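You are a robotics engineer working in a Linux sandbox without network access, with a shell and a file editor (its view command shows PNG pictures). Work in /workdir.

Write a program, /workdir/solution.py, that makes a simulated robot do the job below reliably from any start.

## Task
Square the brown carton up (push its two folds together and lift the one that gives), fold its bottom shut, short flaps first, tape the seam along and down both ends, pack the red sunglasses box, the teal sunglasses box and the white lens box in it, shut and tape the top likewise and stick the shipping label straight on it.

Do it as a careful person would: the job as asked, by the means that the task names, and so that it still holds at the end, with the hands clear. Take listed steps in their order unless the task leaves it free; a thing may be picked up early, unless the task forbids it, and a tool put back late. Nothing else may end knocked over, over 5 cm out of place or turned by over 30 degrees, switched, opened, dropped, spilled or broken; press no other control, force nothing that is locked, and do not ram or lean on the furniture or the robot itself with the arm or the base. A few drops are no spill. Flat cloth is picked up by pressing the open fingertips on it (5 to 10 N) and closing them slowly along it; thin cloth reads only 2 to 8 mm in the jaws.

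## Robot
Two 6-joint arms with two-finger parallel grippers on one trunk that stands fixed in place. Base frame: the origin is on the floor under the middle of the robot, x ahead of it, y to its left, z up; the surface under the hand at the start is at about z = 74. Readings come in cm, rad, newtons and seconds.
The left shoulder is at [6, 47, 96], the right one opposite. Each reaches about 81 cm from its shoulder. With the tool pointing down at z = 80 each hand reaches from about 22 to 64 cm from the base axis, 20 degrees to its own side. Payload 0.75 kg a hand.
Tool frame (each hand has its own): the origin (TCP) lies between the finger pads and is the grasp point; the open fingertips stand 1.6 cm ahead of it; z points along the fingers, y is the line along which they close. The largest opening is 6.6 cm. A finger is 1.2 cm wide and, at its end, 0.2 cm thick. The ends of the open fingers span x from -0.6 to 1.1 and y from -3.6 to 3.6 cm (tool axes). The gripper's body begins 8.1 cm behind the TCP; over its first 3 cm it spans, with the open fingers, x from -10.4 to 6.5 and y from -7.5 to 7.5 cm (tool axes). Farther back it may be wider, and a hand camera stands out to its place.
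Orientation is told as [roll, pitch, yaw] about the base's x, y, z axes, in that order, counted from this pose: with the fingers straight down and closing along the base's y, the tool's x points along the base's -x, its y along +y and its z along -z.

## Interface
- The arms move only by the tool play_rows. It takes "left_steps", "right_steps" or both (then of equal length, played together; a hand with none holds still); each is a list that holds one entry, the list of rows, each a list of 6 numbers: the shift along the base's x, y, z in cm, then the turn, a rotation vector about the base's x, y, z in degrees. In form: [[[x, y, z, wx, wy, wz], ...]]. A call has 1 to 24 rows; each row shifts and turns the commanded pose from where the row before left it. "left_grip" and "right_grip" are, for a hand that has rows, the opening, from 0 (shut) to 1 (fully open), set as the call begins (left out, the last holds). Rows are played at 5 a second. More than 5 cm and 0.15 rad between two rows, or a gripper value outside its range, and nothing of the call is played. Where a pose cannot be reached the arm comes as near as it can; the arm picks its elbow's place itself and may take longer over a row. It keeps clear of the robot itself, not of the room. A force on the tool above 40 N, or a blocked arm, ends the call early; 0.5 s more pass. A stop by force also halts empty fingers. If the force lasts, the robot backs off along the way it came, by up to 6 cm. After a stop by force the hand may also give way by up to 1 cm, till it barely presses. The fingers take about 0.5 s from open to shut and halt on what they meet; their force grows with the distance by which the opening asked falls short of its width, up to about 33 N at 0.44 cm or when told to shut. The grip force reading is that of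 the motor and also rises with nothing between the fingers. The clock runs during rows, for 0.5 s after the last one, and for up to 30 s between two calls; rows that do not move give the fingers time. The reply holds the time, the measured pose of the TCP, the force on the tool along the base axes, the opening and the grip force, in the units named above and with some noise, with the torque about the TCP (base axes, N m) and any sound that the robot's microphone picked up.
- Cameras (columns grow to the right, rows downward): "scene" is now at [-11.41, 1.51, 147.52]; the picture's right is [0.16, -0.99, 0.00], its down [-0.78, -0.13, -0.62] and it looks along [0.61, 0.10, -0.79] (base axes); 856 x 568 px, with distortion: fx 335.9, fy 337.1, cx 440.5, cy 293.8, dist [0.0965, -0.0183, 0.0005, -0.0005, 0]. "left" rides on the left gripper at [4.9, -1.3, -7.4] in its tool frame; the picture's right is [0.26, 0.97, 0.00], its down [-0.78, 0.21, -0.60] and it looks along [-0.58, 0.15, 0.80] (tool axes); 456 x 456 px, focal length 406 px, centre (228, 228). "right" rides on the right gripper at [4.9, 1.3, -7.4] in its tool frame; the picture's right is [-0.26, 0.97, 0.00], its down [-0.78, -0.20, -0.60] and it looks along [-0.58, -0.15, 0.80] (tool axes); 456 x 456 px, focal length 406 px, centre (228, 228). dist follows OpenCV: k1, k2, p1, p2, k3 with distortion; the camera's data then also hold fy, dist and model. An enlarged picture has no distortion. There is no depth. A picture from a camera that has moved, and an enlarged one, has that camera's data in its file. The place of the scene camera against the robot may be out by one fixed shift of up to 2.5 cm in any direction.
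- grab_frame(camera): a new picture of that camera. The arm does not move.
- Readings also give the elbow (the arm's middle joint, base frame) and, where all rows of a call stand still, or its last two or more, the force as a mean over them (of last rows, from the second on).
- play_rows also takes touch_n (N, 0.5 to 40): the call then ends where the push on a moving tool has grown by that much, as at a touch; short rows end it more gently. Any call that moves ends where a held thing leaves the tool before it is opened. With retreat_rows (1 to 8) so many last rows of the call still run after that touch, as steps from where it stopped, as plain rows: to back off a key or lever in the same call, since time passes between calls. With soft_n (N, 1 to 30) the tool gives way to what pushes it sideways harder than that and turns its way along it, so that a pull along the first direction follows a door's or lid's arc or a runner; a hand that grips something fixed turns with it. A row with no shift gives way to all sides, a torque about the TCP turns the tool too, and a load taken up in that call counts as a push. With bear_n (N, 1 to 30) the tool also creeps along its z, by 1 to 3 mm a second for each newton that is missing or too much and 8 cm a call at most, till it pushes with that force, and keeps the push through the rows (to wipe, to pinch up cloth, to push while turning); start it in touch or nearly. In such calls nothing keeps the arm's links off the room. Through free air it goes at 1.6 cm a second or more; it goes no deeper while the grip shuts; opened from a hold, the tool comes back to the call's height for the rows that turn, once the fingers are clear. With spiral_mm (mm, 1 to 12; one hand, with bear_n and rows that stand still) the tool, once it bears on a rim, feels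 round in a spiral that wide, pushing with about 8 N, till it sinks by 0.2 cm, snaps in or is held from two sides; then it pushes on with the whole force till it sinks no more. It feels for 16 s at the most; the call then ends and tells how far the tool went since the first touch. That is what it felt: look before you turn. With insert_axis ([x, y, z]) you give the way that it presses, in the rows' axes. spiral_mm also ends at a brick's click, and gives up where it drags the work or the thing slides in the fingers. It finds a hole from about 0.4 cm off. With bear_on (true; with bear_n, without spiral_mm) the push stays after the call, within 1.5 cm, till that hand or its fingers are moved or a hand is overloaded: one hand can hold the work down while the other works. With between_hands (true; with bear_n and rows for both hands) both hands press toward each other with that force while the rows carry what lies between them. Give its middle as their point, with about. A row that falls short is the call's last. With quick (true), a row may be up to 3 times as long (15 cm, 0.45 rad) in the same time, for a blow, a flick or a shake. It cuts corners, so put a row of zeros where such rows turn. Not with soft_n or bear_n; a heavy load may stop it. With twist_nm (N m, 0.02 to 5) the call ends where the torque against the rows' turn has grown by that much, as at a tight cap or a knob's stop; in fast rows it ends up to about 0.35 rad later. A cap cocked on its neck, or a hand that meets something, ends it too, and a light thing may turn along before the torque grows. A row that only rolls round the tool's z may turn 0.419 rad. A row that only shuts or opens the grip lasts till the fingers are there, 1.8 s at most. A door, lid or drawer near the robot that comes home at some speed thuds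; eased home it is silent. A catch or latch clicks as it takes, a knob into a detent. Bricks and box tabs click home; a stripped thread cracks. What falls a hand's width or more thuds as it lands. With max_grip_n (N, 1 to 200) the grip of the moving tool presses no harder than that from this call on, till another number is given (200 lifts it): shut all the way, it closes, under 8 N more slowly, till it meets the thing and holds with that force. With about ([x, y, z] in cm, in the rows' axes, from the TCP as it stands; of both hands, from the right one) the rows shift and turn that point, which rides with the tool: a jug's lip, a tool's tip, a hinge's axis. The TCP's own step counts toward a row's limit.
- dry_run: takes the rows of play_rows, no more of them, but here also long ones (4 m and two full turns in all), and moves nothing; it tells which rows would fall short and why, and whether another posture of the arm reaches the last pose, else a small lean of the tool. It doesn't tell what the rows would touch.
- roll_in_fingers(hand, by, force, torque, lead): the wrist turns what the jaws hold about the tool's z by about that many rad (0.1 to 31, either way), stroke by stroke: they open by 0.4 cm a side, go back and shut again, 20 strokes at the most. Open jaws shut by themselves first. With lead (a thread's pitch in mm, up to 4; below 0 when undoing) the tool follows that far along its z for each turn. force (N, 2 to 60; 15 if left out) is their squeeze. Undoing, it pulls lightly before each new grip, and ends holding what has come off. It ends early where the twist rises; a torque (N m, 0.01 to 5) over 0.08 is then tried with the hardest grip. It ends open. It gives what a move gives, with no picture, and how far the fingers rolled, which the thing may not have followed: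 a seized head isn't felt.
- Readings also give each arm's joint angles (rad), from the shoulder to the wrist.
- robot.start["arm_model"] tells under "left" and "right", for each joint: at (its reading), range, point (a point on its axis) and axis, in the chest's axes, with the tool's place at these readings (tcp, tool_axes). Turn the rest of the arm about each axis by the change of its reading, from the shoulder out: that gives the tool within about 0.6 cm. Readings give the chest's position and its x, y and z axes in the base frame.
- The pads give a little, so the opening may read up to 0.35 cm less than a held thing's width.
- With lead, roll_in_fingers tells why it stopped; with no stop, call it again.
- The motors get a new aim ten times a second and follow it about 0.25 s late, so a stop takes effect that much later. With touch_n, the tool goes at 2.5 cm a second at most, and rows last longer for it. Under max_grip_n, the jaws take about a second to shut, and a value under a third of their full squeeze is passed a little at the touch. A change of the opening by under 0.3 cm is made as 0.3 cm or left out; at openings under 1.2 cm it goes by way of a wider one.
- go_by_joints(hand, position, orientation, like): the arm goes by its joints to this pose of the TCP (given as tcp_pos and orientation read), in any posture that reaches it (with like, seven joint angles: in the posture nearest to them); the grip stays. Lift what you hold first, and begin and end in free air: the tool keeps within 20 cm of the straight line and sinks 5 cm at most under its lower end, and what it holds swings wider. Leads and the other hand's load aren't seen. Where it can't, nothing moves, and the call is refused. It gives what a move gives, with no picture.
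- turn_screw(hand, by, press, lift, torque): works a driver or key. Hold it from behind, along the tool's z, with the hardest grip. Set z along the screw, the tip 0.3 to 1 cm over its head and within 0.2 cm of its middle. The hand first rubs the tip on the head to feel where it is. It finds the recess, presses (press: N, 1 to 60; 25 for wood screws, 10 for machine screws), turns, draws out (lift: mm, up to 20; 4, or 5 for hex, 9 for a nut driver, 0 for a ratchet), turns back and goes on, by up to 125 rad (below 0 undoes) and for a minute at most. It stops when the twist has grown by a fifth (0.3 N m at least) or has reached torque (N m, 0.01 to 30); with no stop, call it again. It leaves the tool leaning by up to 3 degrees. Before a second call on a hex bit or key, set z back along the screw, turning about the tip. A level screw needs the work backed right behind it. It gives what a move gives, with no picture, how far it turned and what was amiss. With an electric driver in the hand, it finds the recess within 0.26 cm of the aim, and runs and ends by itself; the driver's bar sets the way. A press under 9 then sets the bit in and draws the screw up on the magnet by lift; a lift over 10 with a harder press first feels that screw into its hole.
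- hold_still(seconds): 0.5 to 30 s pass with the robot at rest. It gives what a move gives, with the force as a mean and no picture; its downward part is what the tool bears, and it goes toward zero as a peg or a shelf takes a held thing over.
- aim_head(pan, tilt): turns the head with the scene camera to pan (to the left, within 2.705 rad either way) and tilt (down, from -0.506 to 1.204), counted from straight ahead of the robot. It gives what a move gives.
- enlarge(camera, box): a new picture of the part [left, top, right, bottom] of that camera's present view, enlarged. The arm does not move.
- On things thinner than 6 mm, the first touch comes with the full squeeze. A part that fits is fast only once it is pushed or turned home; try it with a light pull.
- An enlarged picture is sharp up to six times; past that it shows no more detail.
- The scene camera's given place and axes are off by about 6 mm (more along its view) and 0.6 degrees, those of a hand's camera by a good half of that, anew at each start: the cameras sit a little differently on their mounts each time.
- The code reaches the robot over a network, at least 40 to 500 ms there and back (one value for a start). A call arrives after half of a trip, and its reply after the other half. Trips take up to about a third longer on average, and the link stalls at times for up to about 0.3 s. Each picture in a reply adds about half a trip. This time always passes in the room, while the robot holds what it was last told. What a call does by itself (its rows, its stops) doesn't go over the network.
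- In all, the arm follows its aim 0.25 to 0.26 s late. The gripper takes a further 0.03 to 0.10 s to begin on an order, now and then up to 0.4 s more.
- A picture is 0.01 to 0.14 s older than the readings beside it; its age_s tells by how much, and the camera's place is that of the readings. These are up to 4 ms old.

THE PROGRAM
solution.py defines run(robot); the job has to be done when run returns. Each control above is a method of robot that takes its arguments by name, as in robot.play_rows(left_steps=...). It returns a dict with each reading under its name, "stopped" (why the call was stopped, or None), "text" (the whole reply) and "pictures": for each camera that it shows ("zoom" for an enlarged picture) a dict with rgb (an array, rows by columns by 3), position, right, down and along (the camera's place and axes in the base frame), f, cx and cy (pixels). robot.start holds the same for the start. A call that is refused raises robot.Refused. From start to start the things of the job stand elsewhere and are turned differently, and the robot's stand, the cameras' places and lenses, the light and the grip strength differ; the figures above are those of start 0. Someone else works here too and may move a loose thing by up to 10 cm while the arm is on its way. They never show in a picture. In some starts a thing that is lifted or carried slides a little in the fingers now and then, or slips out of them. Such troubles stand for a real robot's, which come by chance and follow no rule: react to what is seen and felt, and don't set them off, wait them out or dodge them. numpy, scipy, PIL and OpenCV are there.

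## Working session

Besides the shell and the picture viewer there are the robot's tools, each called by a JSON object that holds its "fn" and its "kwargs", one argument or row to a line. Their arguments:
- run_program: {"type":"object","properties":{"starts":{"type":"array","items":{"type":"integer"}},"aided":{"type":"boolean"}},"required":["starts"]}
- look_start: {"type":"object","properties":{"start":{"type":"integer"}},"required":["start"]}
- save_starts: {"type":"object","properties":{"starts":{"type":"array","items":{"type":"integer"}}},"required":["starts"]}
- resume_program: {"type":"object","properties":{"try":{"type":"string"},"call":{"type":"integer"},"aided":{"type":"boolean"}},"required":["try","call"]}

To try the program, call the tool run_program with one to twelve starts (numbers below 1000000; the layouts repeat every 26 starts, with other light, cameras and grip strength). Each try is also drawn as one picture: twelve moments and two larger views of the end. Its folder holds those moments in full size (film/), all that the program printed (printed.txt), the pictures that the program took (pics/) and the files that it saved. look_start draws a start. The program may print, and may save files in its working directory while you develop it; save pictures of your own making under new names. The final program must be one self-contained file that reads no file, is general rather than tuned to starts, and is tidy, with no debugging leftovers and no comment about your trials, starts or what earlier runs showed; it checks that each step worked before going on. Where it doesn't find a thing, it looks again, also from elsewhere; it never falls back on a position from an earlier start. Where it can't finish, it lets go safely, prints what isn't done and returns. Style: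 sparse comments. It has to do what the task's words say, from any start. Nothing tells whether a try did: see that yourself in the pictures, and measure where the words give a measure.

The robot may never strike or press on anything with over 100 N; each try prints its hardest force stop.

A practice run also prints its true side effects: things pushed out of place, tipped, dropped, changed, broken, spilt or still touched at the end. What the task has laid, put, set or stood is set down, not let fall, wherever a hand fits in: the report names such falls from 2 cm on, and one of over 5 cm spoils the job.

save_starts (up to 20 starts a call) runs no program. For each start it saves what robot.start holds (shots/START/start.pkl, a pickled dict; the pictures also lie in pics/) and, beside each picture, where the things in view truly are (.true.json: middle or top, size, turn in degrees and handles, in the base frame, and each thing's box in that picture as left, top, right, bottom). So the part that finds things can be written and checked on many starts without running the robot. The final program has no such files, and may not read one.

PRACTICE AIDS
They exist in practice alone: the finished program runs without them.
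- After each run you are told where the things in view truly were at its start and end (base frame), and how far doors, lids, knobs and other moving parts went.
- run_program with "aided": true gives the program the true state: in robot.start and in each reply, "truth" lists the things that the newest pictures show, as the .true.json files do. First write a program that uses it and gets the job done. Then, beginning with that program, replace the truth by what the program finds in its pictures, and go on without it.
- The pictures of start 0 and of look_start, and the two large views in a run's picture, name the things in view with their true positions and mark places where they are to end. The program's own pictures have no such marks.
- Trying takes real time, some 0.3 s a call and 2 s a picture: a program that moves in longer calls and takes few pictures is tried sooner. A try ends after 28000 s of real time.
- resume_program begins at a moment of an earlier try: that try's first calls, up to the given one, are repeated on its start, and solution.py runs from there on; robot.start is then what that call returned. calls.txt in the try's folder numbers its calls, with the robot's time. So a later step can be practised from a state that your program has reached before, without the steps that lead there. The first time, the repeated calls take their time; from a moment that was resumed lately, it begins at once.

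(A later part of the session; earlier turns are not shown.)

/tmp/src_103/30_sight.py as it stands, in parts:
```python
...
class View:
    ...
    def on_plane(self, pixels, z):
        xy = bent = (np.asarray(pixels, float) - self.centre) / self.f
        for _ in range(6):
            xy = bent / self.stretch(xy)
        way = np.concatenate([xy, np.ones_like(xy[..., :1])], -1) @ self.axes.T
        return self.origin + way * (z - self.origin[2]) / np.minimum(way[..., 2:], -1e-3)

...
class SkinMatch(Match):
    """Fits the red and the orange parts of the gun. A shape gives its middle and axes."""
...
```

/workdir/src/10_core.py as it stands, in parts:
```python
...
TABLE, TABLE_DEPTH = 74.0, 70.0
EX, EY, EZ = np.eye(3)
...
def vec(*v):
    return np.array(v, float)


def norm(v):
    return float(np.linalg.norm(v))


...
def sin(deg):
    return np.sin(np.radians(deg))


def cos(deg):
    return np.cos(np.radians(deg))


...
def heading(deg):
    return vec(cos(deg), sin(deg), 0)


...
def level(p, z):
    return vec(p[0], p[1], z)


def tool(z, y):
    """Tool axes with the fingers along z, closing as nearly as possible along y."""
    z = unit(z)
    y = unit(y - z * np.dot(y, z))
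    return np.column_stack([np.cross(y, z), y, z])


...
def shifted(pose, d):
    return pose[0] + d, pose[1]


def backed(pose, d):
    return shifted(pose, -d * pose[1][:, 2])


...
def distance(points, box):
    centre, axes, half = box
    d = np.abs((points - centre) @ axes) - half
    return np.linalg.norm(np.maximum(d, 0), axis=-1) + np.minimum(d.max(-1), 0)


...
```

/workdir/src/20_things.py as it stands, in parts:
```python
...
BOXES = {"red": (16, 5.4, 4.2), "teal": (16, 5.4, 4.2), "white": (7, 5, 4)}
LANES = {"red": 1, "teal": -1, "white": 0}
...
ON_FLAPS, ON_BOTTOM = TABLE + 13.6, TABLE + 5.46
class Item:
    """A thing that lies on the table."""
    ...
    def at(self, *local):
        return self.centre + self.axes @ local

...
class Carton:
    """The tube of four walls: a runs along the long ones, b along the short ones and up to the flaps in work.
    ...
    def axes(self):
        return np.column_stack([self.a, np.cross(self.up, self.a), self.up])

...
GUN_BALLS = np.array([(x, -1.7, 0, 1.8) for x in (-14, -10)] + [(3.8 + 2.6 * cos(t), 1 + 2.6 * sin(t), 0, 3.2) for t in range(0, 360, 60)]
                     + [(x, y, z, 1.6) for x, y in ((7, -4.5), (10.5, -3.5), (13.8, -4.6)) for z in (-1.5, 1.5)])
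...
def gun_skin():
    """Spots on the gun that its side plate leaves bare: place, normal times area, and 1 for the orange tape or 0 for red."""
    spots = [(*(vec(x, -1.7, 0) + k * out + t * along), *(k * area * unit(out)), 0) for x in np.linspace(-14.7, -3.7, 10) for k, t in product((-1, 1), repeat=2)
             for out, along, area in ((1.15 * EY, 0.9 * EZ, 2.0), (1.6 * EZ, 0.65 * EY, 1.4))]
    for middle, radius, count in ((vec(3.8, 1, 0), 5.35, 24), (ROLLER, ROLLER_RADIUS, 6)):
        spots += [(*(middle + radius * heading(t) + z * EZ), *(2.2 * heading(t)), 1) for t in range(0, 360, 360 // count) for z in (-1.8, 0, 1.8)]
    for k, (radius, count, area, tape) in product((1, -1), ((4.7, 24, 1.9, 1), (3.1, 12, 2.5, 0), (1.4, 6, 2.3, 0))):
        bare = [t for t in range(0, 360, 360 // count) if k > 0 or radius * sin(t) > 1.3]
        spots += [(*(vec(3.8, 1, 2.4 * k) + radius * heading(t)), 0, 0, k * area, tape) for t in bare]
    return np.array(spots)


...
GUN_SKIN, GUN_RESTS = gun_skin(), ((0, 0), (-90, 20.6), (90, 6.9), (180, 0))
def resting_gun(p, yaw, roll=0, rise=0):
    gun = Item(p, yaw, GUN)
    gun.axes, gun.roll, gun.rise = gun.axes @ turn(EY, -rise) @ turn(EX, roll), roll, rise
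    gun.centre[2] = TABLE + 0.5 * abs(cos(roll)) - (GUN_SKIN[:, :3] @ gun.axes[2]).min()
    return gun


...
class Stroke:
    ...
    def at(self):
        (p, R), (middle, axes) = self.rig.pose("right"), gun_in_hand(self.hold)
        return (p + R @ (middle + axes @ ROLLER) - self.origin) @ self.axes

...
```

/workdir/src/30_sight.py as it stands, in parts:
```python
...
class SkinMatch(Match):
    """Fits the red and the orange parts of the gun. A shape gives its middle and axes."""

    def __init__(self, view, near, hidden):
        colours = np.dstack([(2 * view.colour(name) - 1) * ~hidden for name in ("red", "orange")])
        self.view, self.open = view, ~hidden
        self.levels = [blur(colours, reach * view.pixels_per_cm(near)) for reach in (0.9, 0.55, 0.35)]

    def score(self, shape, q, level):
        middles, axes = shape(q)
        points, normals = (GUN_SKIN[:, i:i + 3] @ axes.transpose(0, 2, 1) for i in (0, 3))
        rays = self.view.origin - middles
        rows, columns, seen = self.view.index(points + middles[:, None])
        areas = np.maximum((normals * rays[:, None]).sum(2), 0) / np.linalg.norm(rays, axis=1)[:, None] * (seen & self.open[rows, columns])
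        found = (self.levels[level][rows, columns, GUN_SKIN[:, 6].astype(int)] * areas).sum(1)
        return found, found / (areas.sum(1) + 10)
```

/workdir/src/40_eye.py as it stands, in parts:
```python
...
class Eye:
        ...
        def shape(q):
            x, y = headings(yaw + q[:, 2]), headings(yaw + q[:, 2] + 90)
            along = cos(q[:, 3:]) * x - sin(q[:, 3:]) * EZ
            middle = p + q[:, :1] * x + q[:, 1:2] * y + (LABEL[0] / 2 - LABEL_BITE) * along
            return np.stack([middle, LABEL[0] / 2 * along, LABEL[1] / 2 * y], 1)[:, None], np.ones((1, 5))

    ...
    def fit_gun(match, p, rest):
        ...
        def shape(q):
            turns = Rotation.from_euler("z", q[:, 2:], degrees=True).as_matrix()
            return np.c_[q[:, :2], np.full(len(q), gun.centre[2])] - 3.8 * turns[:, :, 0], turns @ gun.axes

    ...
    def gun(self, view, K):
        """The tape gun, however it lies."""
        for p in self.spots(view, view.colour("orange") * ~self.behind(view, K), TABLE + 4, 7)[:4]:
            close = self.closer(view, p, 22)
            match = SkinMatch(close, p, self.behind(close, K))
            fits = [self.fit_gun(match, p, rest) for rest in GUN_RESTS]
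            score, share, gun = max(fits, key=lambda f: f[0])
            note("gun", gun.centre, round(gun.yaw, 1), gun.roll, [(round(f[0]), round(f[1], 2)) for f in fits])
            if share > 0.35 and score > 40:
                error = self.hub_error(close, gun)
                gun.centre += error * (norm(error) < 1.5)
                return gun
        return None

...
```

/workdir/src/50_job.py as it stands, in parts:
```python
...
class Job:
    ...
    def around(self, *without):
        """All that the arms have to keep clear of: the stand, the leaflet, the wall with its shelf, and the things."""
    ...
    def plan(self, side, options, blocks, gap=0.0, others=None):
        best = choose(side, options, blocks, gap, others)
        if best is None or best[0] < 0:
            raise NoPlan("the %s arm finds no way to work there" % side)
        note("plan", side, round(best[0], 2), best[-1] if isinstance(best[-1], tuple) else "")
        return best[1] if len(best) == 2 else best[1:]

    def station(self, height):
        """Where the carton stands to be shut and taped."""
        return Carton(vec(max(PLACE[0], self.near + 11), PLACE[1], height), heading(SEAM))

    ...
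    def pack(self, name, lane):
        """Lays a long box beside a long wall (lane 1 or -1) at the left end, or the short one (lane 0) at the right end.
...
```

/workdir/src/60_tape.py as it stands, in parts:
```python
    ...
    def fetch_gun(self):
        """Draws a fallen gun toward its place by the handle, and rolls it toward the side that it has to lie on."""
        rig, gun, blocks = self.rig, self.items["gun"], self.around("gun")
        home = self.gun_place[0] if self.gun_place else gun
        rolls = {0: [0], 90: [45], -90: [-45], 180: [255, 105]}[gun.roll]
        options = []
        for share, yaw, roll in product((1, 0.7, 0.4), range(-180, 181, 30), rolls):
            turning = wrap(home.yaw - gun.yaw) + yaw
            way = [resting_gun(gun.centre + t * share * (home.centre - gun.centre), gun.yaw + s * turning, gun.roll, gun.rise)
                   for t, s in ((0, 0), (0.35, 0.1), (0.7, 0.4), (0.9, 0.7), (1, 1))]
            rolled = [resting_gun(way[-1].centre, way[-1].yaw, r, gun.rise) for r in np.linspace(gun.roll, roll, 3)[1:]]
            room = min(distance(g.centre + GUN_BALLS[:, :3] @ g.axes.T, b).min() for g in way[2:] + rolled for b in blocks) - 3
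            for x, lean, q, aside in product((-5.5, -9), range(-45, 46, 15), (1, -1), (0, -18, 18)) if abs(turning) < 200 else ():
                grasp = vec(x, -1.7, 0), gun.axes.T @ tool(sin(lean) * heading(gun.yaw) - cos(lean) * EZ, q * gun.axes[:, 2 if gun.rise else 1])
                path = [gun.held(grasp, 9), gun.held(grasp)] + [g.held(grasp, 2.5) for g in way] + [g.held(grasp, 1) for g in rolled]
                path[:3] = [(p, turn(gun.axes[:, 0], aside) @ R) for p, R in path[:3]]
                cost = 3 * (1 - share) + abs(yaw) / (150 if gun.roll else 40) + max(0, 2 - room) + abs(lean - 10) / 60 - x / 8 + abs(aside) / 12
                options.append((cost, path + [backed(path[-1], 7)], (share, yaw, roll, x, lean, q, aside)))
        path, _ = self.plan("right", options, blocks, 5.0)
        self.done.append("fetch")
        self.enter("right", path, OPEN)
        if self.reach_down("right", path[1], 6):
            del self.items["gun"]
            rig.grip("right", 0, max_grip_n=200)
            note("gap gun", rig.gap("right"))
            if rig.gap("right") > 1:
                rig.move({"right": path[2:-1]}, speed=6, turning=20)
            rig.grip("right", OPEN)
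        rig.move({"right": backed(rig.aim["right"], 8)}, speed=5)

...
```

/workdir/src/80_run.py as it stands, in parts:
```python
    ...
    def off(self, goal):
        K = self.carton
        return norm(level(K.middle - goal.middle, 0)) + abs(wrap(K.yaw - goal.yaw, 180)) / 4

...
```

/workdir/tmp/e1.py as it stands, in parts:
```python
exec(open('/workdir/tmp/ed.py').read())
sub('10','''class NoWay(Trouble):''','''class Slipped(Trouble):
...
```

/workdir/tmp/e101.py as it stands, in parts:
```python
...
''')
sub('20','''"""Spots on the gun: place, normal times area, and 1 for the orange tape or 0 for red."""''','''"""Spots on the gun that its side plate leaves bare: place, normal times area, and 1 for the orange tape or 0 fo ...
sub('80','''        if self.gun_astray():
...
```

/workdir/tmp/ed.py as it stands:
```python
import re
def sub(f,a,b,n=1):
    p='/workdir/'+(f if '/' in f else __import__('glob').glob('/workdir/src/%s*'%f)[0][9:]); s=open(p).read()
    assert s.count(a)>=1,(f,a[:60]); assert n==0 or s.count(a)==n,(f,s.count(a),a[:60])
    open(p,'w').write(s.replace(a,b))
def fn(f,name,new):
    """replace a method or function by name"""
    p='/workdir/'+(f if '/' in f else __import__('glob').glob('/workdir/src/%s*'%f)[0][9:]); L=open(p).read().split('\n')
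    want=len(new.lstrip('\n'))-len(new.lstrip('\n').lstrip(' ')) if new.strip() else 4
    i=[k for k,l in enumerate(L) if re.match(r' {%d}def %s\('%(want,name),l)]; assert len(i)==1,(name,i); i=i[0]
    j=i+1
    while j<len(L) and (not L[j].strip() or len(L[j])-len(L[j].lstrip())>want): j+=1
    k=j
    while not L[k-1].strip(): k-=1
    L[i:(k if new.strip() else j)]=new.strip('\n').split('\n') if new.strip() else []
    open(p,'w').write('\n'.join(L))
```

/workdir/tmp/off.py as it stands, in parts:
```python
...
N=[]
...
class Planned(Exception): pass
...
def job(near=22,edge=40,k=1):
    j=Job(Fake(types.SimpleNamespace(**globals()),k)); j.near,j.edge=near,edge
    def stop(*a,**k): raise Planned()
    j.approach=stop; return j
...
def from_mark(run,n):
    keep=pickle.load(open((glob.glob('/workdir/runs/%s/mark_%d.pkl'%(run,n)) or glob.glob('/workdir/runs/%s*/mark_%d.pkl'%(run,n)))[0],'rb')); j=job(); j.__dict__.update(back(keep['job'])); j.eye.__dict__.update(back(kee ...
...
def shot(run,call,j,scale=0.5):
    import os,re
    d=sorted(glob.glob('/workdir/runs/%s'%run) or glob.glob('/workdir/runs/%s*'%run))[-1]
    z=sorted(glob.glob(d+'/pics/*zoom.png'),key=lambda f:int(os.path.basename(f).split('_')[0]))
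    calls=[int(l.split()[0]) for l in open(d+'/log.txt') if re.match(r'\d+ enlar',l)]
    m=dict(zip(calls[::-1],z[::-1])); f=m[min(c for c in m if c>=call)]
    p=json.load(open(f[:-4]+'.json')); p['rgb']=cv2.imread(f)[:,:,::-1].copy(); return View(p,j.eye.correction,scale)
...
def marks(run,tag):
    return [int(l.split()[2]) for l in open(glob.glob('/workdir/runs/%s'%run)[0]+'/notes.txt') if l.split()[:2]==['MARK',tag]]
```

View /workdir/tmp/m.png

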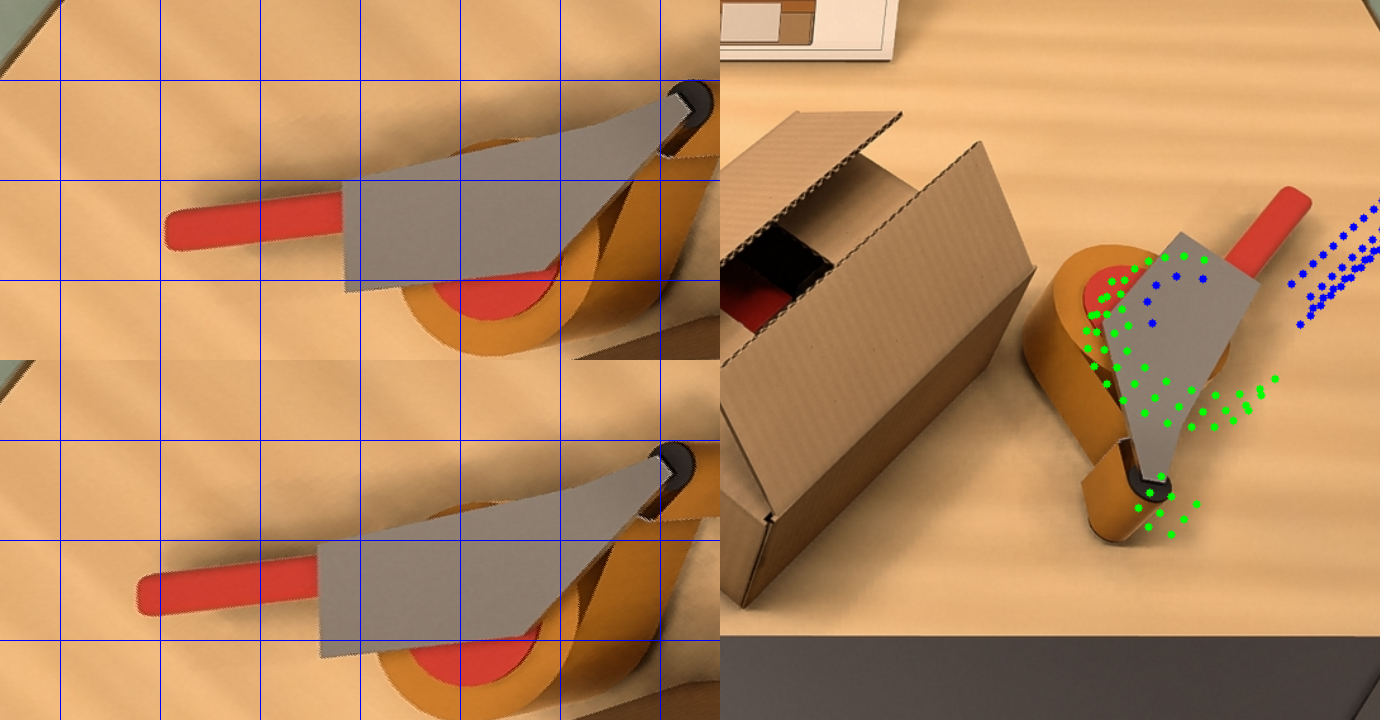

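```bash
cd /workdir && cat > tmp/e2.py <<'E'
exec(open('/workdir/tmp/ed.py').read())
sub('20','''    """Spots on the gun that its side plate leaves bare: place,''','''    """Spots on the gun: place,''')
sub('20','''        bare = [t for t in range(0, 360, 360 // count) if k > 0 or radius * sin(t) > 1.3]
        spots += [(*(vec(3.8, 1, 2.4 * k) + radius * heading(t)), 0, 0, k * area, tape) for t in bare]''','''        spots += [(*(vec(3.8, 1, 2.4 * k) + radius * heading(t)), 0, 0, k * area, tape) for t in range(0, 360, 360 // count)]''')
sub('30','''    """Fits the red and the orange parts of the gun. A shape gives its middle and axes."""
''','''    """Fits the red and the orange parts of the gun, as far as its side plate leaves them in view. A shape gives its middle and axes."""
    PLATE_Z, PLATE_EDGES = -2.8, np.array([(-1, 0, 4.0), (0, 1, 2.0), (0.66, 0.75, 5.6), (-0.12, -0.99, 4.3)])
''')
sub('30','''        areas = np.maximum((normals * rays[:, None]).sum(2), 0) / np.linalg.norm(rays, axis=1)[:, None] * (seen & self.open[rows, columns])
''','''        way = np.einsum("ni,nij->nj", rays, axes)[:, None]
        crossing = GUN_SKIN[:, :2] + (self.PLATE_Z - GUN_SKIN[:, 2:3]) / np.minimum(way[..., 2:], -1e-3) * way[..., :2]
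        seen &= (crossing @ self.PLATE_EDGES[:, :2].T > self.PLATE_EDGES[:, 2]).any(2) & self.open[rows, columns]
        areas = np.maximum((normals * rays[:, None]).sum(2), 0) / np.linalg.norm(rays, axis=1)[:, None] * seen
''')
E
python3 tmp/e2.py; cat > tmp/g5.py <<'E'
exec(open('/workdir/tmp/off.py').read())
import re
def test(run,m):
    j=from_mark(run,m); lines=open('/workdir/runs/%s/log.txt'%run).read().splitlines()
    c=next(int(l.split()[0]) for l in lines if re.match(r"\d+ grab_ \{'camera': 'scene",l) and int(l.split()[0])>m)
    v=shot(run,c,j); p=v.on_plane(v.size/2,TABLE+4); match=SkinMatch(v,p,np.zeros(v.rgb.shape[:2],bool))
    fits=[Eye.fit_gun(match,p,r) for r in GUN_RESTS]; g=max(fits,key=lambda f:f[0])[2]
    print(run,m,c,g.centre,round(g.yaw),g.roll,[(round(f[0]),round(f[1],2)) for f in fits])
for m in (978,997,1015,1036): test('103_start15',m)
for s,n in ((13,400),(18,888)):
    run='103_start%d'%s; ms=[m for m in marks(run,'tape') if m>n][:1]+marks(run,'tidy')[:1]
    for m in ms: test(run,m)
E
python3 tmp/g5.py; grep -h "^ *gun" runs/100_*/notes.txt | sed 's/  */ /g' | awk '$0!~/ 0 \[/' | cut -c1-120 | head
```

```text
103_start15 978 987 [ 56.7 -46.4  76.9] 162 180 [(-3, -0.02), (1, 0.01), (-18, -0.19), (50, 0.47)]
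103_start15 997 1005 [ 41.  -45.1  76.9] 158 180 [(-3, -0.02), (7, 0.08), (-16, -0.17), (52, 0.49)]
103_start15 1015 1023 [ 42.  -41.7  76.9] 137 180 [(-28, -0.19), (-9, -0.1), (-25, -0.26), (43, 0.47)]
103_start15 1036 1043 [ 41.4 -42.8  76.9] 135 180 [(-27, -0.18), (-8, -0.08), (-24, -0.25), (45, 0.49)]
103_start13 407 414 [ 37.3 -71.2  76.9] 11 0 [(107, 0.66), (15, 0.17), (25, 0.2), (54, 0.46)]
103_start13 546 550 [ 40.5 -66.9  76.9] -4 0 [(100, 0.64), (15, 0.17), (11, 0.09), (49, 0.41)]
103_start18 895 902 [ 46.7 -43.5  76.9] 24 0 [(97, 0.6), (22, 0.13), (10, 0.08), (45, 0.39)]
103_start18 560 564 [ 47.3 -43.5  76.9] 24 0 [(96, 0.59), (23, 0.14), (11, 0.09), (45, 0.38)]
 gun [ 44.68 -54.17 78.92] 79.7 -90 [(7, 0.04), (86, 0.57), (41, 0.32), (21, 0.15)]
 gun [ 61.9 -46.74 76.9 ] 179.1 180 [(8, 0.06), (-1, -0.01), (-17, -0.17), (33, 0.28)]
 gun [27.07 5.03 78.92] -142.4 -90 [(-27, -0.18), (14, 0.12), (-11, -0.09), (-2, -0.02)]
 gun [ 27.03 -34.24 78.92] 139.4 -90 [(-90, -0.63), (-44, -0.47), (-65, -0.63), (-60, -0.56)]
 gun [ 54.95 -47.59 76.9 ] 41.5 180 [(31, 0.44), (16, 0.28), (10, 0.38), (34, 0.67)]
```

```bash
cd /workdir && cat > tmp/e3.py <<'E'
exec(open('/workdir/tmp/ed.py').read())
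sub('40','''if share > 0.35 and score > 40:''','''if share > 0.35 and score > 33:''')
sub('60','''        home = self.gun_place[0] if self.gun_place else gun
        rolls = {0: [0], 90: [45], -90: [-45], 180: [255, 105]}[gun.roll]
        options = []
        for share, yaw, roll in product((1, 0.7, 0.4), range(-180, 181, 30), rolls):
''','''        home, roll, options = self.gun_place[0] if self.gun_place else gun, gun.roll / 2, []
        if gun.roll == 180:
            return self.flip_gun(home)
        for share, yaw in product((1, 0.7, 0.4), range(-180, 181, 30)):
''')
sub('60','''        path, _ = self.plan("right", options, blocks, 5.0)
        self.done.append("fetch")
''','''        self.lead_gun(self.plan("right", options, blocks, 5.0)[0])

    def flip_gun(self, home):
        """Lets a gun that lies on its hub hang by the end of its handle, and trails it down the other way."""
        gun, blocks, options = self.items["gun"], self.around("gun"), []
        for dx, dy, yaw in product((0, -5, -10), (0, -7, -14, 7), range(-90, 91, 30)):
            goal = resting_gun(home.centre + vec(dx, dy, 0), home.yaw + yaw)
            room = min(distance(goal.centre + GUN_BALLS[:, :3] @ goal.axes.T, b).min() for b in blocks) - 3
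            rim = min(goal.centre[0] - self.near - 8, goal.centre[1] - self.edge + 108)
            for lean, q in product(range(-45, 46, 15), (1, -1)) if min(room, rim) > 0 else ():
                taken = gun.at(-12, -1.7, 0), tool(sin(lean) * heading(gun.yaw) - cos(lean) * EZ, q * gun.axes[:, 1])
                down = [(level(goal.at(x, -1.7, 0), TABLE + z), tool(0.3 * (x < 0) * goal.axes[:, 0] - EZ, q * goal.axes[:, 1]))
                        for x, z in ((18, 31), (2.5, 25.5), (-5.5, 19), (-10.5, 10), (-12.5, 3.4))]
                up = [(level(taken[0] + t * (down[0][0] - taken[0]), TABLE + z), tool(k * taken[1][:, 2] - EZ, taken[1][:, 1])) for t, z, k in ((0.1, 14, 2), (0.55, 28, 0))]
                cost = np.hypot(dx, dy) / 8 + abs(yaw) / 60 + max(0, 3 - room) / 2 + abs(lean) / 60
                options.append((cost, [shifted(taken, 9 * EZ), taken, *up, *down, backed(down[-1], 7)], (dx, dy, yaw, lean, q)))
        self.lead_gun(self.plan("right", options, blocks, 5.0)[0])

    def lead_gun(self, path):
        rig = self.rig
        self.done.append("fetch")
''')
E
python3 tmp/e3.py; cat > tmp/g6.py <<'E'
exec(open('/workdir/tmp/off.py').read())
j=from_mark('103_start15',997); j.lead_gun=lambda p:None
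print(j.gun_place[0].centre,j.gun_place[0].yaw,j.near,j.edge)
for p in ((57,-46),(45,-50),(62,-60),(55,-35)):
    out=[]
    for yaw in range(-180,180,45):
        j.items['gun']=resting_gun(vec(*p,0),yaw,180); N.clear(); t=time.time()
        try: j.fetch_gun(); out.append('%.1f%s'%(N[-1][2],str(N[-1][3]).replace(' ','')))
        except NoPlan: out.append('--')
    print(p,*out, round(time.time()-t,1))
E
python3 tmp/g6.py
```

```text
[ 41.  -42.   76.9] 9.447926996830006 20.25 50.5
(57, -46) 0.2(-5,-7,30,-45,1) -- 1.3(0,0,-30,0,1) 1.3(0,0,-30,-15,1) 1.9(0,-7,30,0,-1) 1.3(0,0,-30,0,1) 1.3(0,0,-30,0,1) 0.4(0,0,30,0,1) 0.5
(45, -50) 1.3(0,0,-30,0,1) 1.3(0,0,-30,0,1) 1.3(0,0,-30,0,1) 1.3(0,0,-30,0,1) 1.9(0,-7,30,0,-1) 1.3(0,0,-30,0,1) 1.3(0,0,-30,0,1) 1.3(0,0,-30,0,1) 0.3
(62, -60) 0.8(-5,-7,60,-45,1) 0.3(-5,0,-60,-45,1) 0.2(0,0,30,0,1) 1.3(0,0,-30,0,1) 1.9(0,-7,30,0,-1) 1.3(0,0,-30,0,1) 0.5(0,0,30,-15,1) 1.1(-5,0,-60,-45,1) 1.2
(55, -35) -- -- 1.3(0,0,-30,-15,1) 1.0(0,0,-30,-45,1) 0.5(0,0,30,-30,1) 1.3(0,0,-30,0,1) 1.3(0,0,-30,0,1) 0.7(0,0,-30,-15,1) 0.4
```

```bash
cd /workdir && cat > tmp/e4.py <<'E'
exec(open('/workdir/tmp/ed.py').read())
sub('60','''        home, roll, options = self.gun_place[0] if self.gun_place else gun, gun.roll / 2, []
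        if gun.roll == 180:
            return self.flip_gun(home)
''','''        home, roll, options = self.gun_place[0] if self.gun_place else gun, gun.roll / 2 if gun.rise else gun.roll, []
        if gun.roll == 180:
            with suppress(NoPlan):
                return self.flip_gun(home)
''')
sub('60','''            for lean, q in product(range(-45, 46, 15), (1, -1)) if min(room, rim) > 0 else ():
                taken = gun.at(-12, -1.7, 0),''','''            for lean, q, less in product(range(-45, 46, 15), (1, -1), (0, 3)) if min(room, rim) > 0 else ():
                taken = gun.at(less - 12, -1.7, 0),''')
sub('60','''                down = [(level(goal.at(x, -1.7, 0), TABLE + z), tool(0.3 * (x < 0) * goal.axes[:, 0] - EZ, q * goal.axes[:, 1]))
                        for x, z in ((18, 31), (2.5, 25.5), (-5.5, 19), (-10.5, 10), (-12.5, 3.4))]
''','''                down = [(level(goal.at(x + less * k, -1.7, 0), TABLE + z - less * np.sqrt(1 - k * k)), tool(0.3 * k * goal.axes[:, 0] - EZ, q * goal.axes[:, 1]))
                        for x, z, k in ((18, 31, 0), (2.5, 25.5, 0.5), (-5.5, 19, 0.8), (-10.5, 10, 0.97), (-12.5, 3.4, 1))]
''')
sub('60','''((0.1, 14, 2), (0.55, 28, 0))]''','''((0.1, 14, 2), (0.55, 28 - less, 0))]''')
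sub('60','''+ abs(lean) / 60
                options.append((cost, [shifted(taken, 9 * EZ), taken, *up, *down, backed(down[-1], 7)], (dx, dy, yaw, lean, q)))''','''+ abs(lean) / 60 + less / 3
                options.append((cost, [shifted(taken, 9 * EZ), taken, *up, *down, backed(down[-1], 7)], (dx, dy, yaw, lean, q, less)))''')
E
python3 tmp/e4.py; python3 tmp/g6.py | cut -c1-200; cat > tmp/p5.py <<'E'
exec(open('/workdir/tmp/off.py').read())
def stop(*a,**k): raise Planned()
def packm(j,K,name):
    j.carton=K; j.items={name:Item((30,36),0,BOXES[name])}; j.take=stop; N.clear()
    try: j.pack(name,LANES[name])
    except Planned: return min(N[-1][2],N[-1][3][0]+1)
    except NoWay: return -9
for near in (18,24,30):
  j=job(near,45); x0=max(33,near+11)
  for dx in (0,4):
    for d in (55.5,57.5,59.5,61.5):
        out=[]
        for yaw in (-95,-80,-60,-45,-30):
            x=x0+dx; K=Carton(vec(x,47-np.sqrt(d*d-(x-6)**2),ON_BOTTOM),heading(yaw))
            m=[packm(j,K,n) for n in BOXES]; j.items={}; j.carton=K
            s=room(j.square,j.station(ON_BOTTOM))
            out.append('%4.1f%5.1f%5.1f s%4.1f'%(*m,s))
        print(near,x,d,'%5.1f'%K.middle[1],' | '.join(out))
E
python3 tmp/p5.py
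```

```text
[ 41.  -42.   76.9] 9.447926996830006 20.25 50.5
(57, -46) 0.5(0,0,30,-15,1,3) 0.5(0,0,30,-30,-1,3) 1.3(0,0,-30,0,1,0) 1.3(0,0,-30,-15,1,0) 1.9(0,-7,30,0,-1,0) 1.3(0,0,-30,0,1,0) 1.3(0,0,-30,0,1,0) 1.9(0,0,30,-15,1,3) 0.7
(45, -50) 1.3(0,0,-30,0,1,0) 1.3(0,0,-30,0,1,0) 1.3(0,0,-30,0,1,0) 1.3(0,0,-30,0,1,0) 1.9(0,-7,30,0,-1,0) 1.3(0,0,-30,0,1,0) 1.3(0,0,-30,0,1,0) 1.3(0,0,-30,0,1,0) 0.5
(62, -60) 1.4(-5,-7,30,-45,1,3) 0.3(-5,0,-60,-45,1,0) 0.2(0,0,30,0,1,0) 1.3(0,0,-30,0,1,0) 1.9(0,-7,30,0,-1,0) 1.3(0,0,-30,0,1,0) 0.5(0,0,30,-15,1,0) 1.1(-5,0,-60,-45,1,0) 1.6
(55, -35) 1.2(0,0,-30,-30,1,3) 0.6(0,0,-30,-15,1,3) 1.3(0,0,-30,-15,1,0) 1.8(0,0,30,-30,-1,3) 1.8(0,0,30,-15,-1,3) 1.3(0,0,-30,0,1,0) 1.3(0,0,-30,0,1,0) 1.8(0,0,30,0,1,3) 0.6
18 33 55.5  -1.5  1.5  0.5  1.3 s 1.9 |  1.5  0.9  1.3 s 1.9 |  1.5  1.5  1.0 s 1.9 |  1.1  1.5  1.3 s 1.9 |  0.1  1.5  1.3 s 1.9
18 33 57.5  -3.8  1.5  0.5  1.3 s 1.9 |  1.4  0.5  1.3 s 1.9 |  0.2  0.5  1.0 s 1.9 |  0.5  1.3  1.3 s 1.9 |  0.5  1.5  1.3 s 1.9
18 33 59.5  -6.0  0.1 -9.0  0.7 s 1.9 |  0.5  0.5  0.8 s 1.9 |  0.5  0.5  1.0 s 1.9 |  0.5  0.5  0.8 s 1.9 | -9.0  0.2  0.7 s 1.9
18 33 61.5  -8.3  0.5 -9.0  0.7 s 1.9 |  0.5 -9.0  0.7 s 1.9 | -9.0  0.5  0.6 s 1.9 | -9.0  0.5  0.7 s 1.9 | -9.0  0.5  0.6 s 1.9
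18 37 55.5   1.0  1.5  0.5  1.3 s 1.9 |  1.5  0.6  1.3 s 1.9 |  1.5  1.5  1.0 s 1.9 |  1.5  1.5  1.2 s 1.9 |  0.4  1.5  1.3 s 1.9
18 37 57.5  -1.4  1.5  0.5  1.2 s 1.9 |  1.5  0.5  1.3 s 1.9 |  0.5  0.2  1.0 s 1.9 |  0.5  1.1  1.3 s 1.9 |  0.5  1.5  1.3 s 1.9
18 37 59.5  -3.8  0.3 -9.0  0.7 s 1.9 |  0.5  0.3  0.8 s 1.9 |  0.5  0.5  1.0 s 1.9 |  0.5  0.5  0.8 s 1.9 | -9.0  0.5  0.7 s 1.9
18 37 61.5  -6.1  0.5 -9.0  0.6 s 1.9 |  0.5 -9.0  0.7 s 1.9 |  0.2  0.2  0.6 s 1.9 | -9.0  0.5  0.7 s 1.9 | -9.0  0.5  0.7 s 1.9
24 35 55.5  -0.3  1.5  0.5  1.3 s 1.9 |  1.5  0.7  1.3 s 1.9 |  1.5  1.5  1.0 s 1.9 |  1.3  1.5  1.3 s 1.9 |  0.3  1.5  1.3 s 1.9
24 35 57.5  -2.7  1.5  0.5  1.3 s 1.9 |  1.5  0.5  1.3 s 1.9 |  0.3  0.3  1.0 s 1.9 |  0.5  1.2  1.3 s 1.9 |  0.5  1.5  1.3 s 1.9
24 35 59.5  -5.0  0.2 -9.0  0.7 s 1.9 |  0.5  0.5  0.8 s 1.9 |  0.5  0.5  1.0 s 1.9 |  0.5  0.5  0.8 s 1.9 | -9.0  0.1  0.7 s 1.9
24 35 61.5  -7.2  0.5 -9.0  0.7 s 1.9 |  0.5 -9.0  0.7 s 1.9 |  0.1  0.3  0.6 s 1.9 | -9.0  0.5  0.7 s 1.9 | -9.0  0.5  0.7 s 1.9
24 39 55.5   2.4  1.5  0.5  1.3 s 1.9 |  1.5  0.4  1.3 s 1.9 |  1.5  1.5  0.5 s 1.9 |  1.5  1.5  0.8 s 1.9 |  0.6  1.5  1.3 s 1.9
24 39 57.5  -0.1  1.5  0.3  1.2 s 1.9 |  1.5  0.5  1.3 s 1.9 |  0.6  0.0  1.0 s 1.9 |  0.5  0.9  0.9 s 1.9 |  0.5  1.5  1.3 s 1.9
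24 39 59.5  -2.5  0.3 -9.0  0.7 s 1.9 |  0.5  0.1  0.8 s 1.9 |  0.5  0.5  1.0 s 1.9 |  0.5  0.5  0.8 s 1.9 | -9.0  0.5  0.8 s 1.9
24 39 61.5  -4.9  0.5 -9.0  0.6 s 1.9 |  0.5 -9.0  0.7 s 1.9 |  0.4  0.1  0.6 s 1.9 | -9.0  0.5  0.0 s 1.9 | -9.0  0.5  0.7 s 1.9
30 41 55.5   3.9  1.5  0.5  1.3 s 2.0 |  1.5  0.2  1.3 s 2.0 |  1.5  1.5  0.9 s 2.0 |  1.5  1.5  0.4 s 2.0 |  0.8  1.5  1.3 s 2.0
30 41 57.5   1.4  1.5 -9.0  1.2 s 2.0 |  1.5  0.5  1.3 s 2.0 |  0.8  0.5  1.0 s 2.0 |  0.5  0.8  1.0 s 2.0 |  0.5  1.5  1.3 s 2.0
30 41 59.5  -1.1  0.4 -9.0  0.7 s 2.0 |  0.5 -9.0  0.8 s 2.0 |  0.5  0.5  0.3 s 2.0 |  0.5  0.5  0.7 s 2.0 |  0.1  0.5  0.8 s 2.0
30 41 61.5  -3.6  0.5 -9.0  0.5 s 2.0 |  0.5 -9.0  0.7 s 2.0 |  0.5 -9.0  0.0 s 2.0 | -9.0  0.5  0.0 s 2.0 | -9.0  0.5  0.7 s 2.0
30 45 55.5   7.5  1.5  0.5  1.3 s 2.0 |  1.5  0.5  1.3 s 2.0 |  1.5  1.2  1.3 s 2.0 |  1.5  1.5  1.0 s 2.0 |  1.2  1.5  1.3 s 1.1
30 45 57.5   4.7  1.5 -9.0  1.2 s 2.0 |  1.5  0.5  1.3 s 2.0 |  1.1  0.5  1.3 s 2.0 |  0.2  0.5  1.0 s 2.0 |  0.5  1.3  1.3 s 2.0
30 45 59.5   2.1  0.5 -9.0  0.6 s 2.0 |  0.1 -9.0  0.7 s 2.0 |  0.5  0.5  0.8 s 2.0 |  0.5  0.5  1.0 s 2.0 |  0.5  0.5  0.8 s 2.0
30 45 61.5  -0.6  0.5 -9.0  0.5 s 2.0 |  0.5 -9.0  0.7 s 2.0 |  0.5 -9.0  0.0 s 2.0 | -9.0  0.5  0.0 s 2.0 | -9.0  0.5  0.7 s 2.0
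```

```bash
cd /workdir && wc -l src/*.py
```

```text
   484 src/10_core.py
   249 src/20_things.py
   265 src/30_sight.py
   313 src/40_eye.py
   651 src/50_job.py
   235 src/60_tape.py
    96 src/70_label.py
   276 src/80_run.py
   139 src/base.py
  2708 total
```

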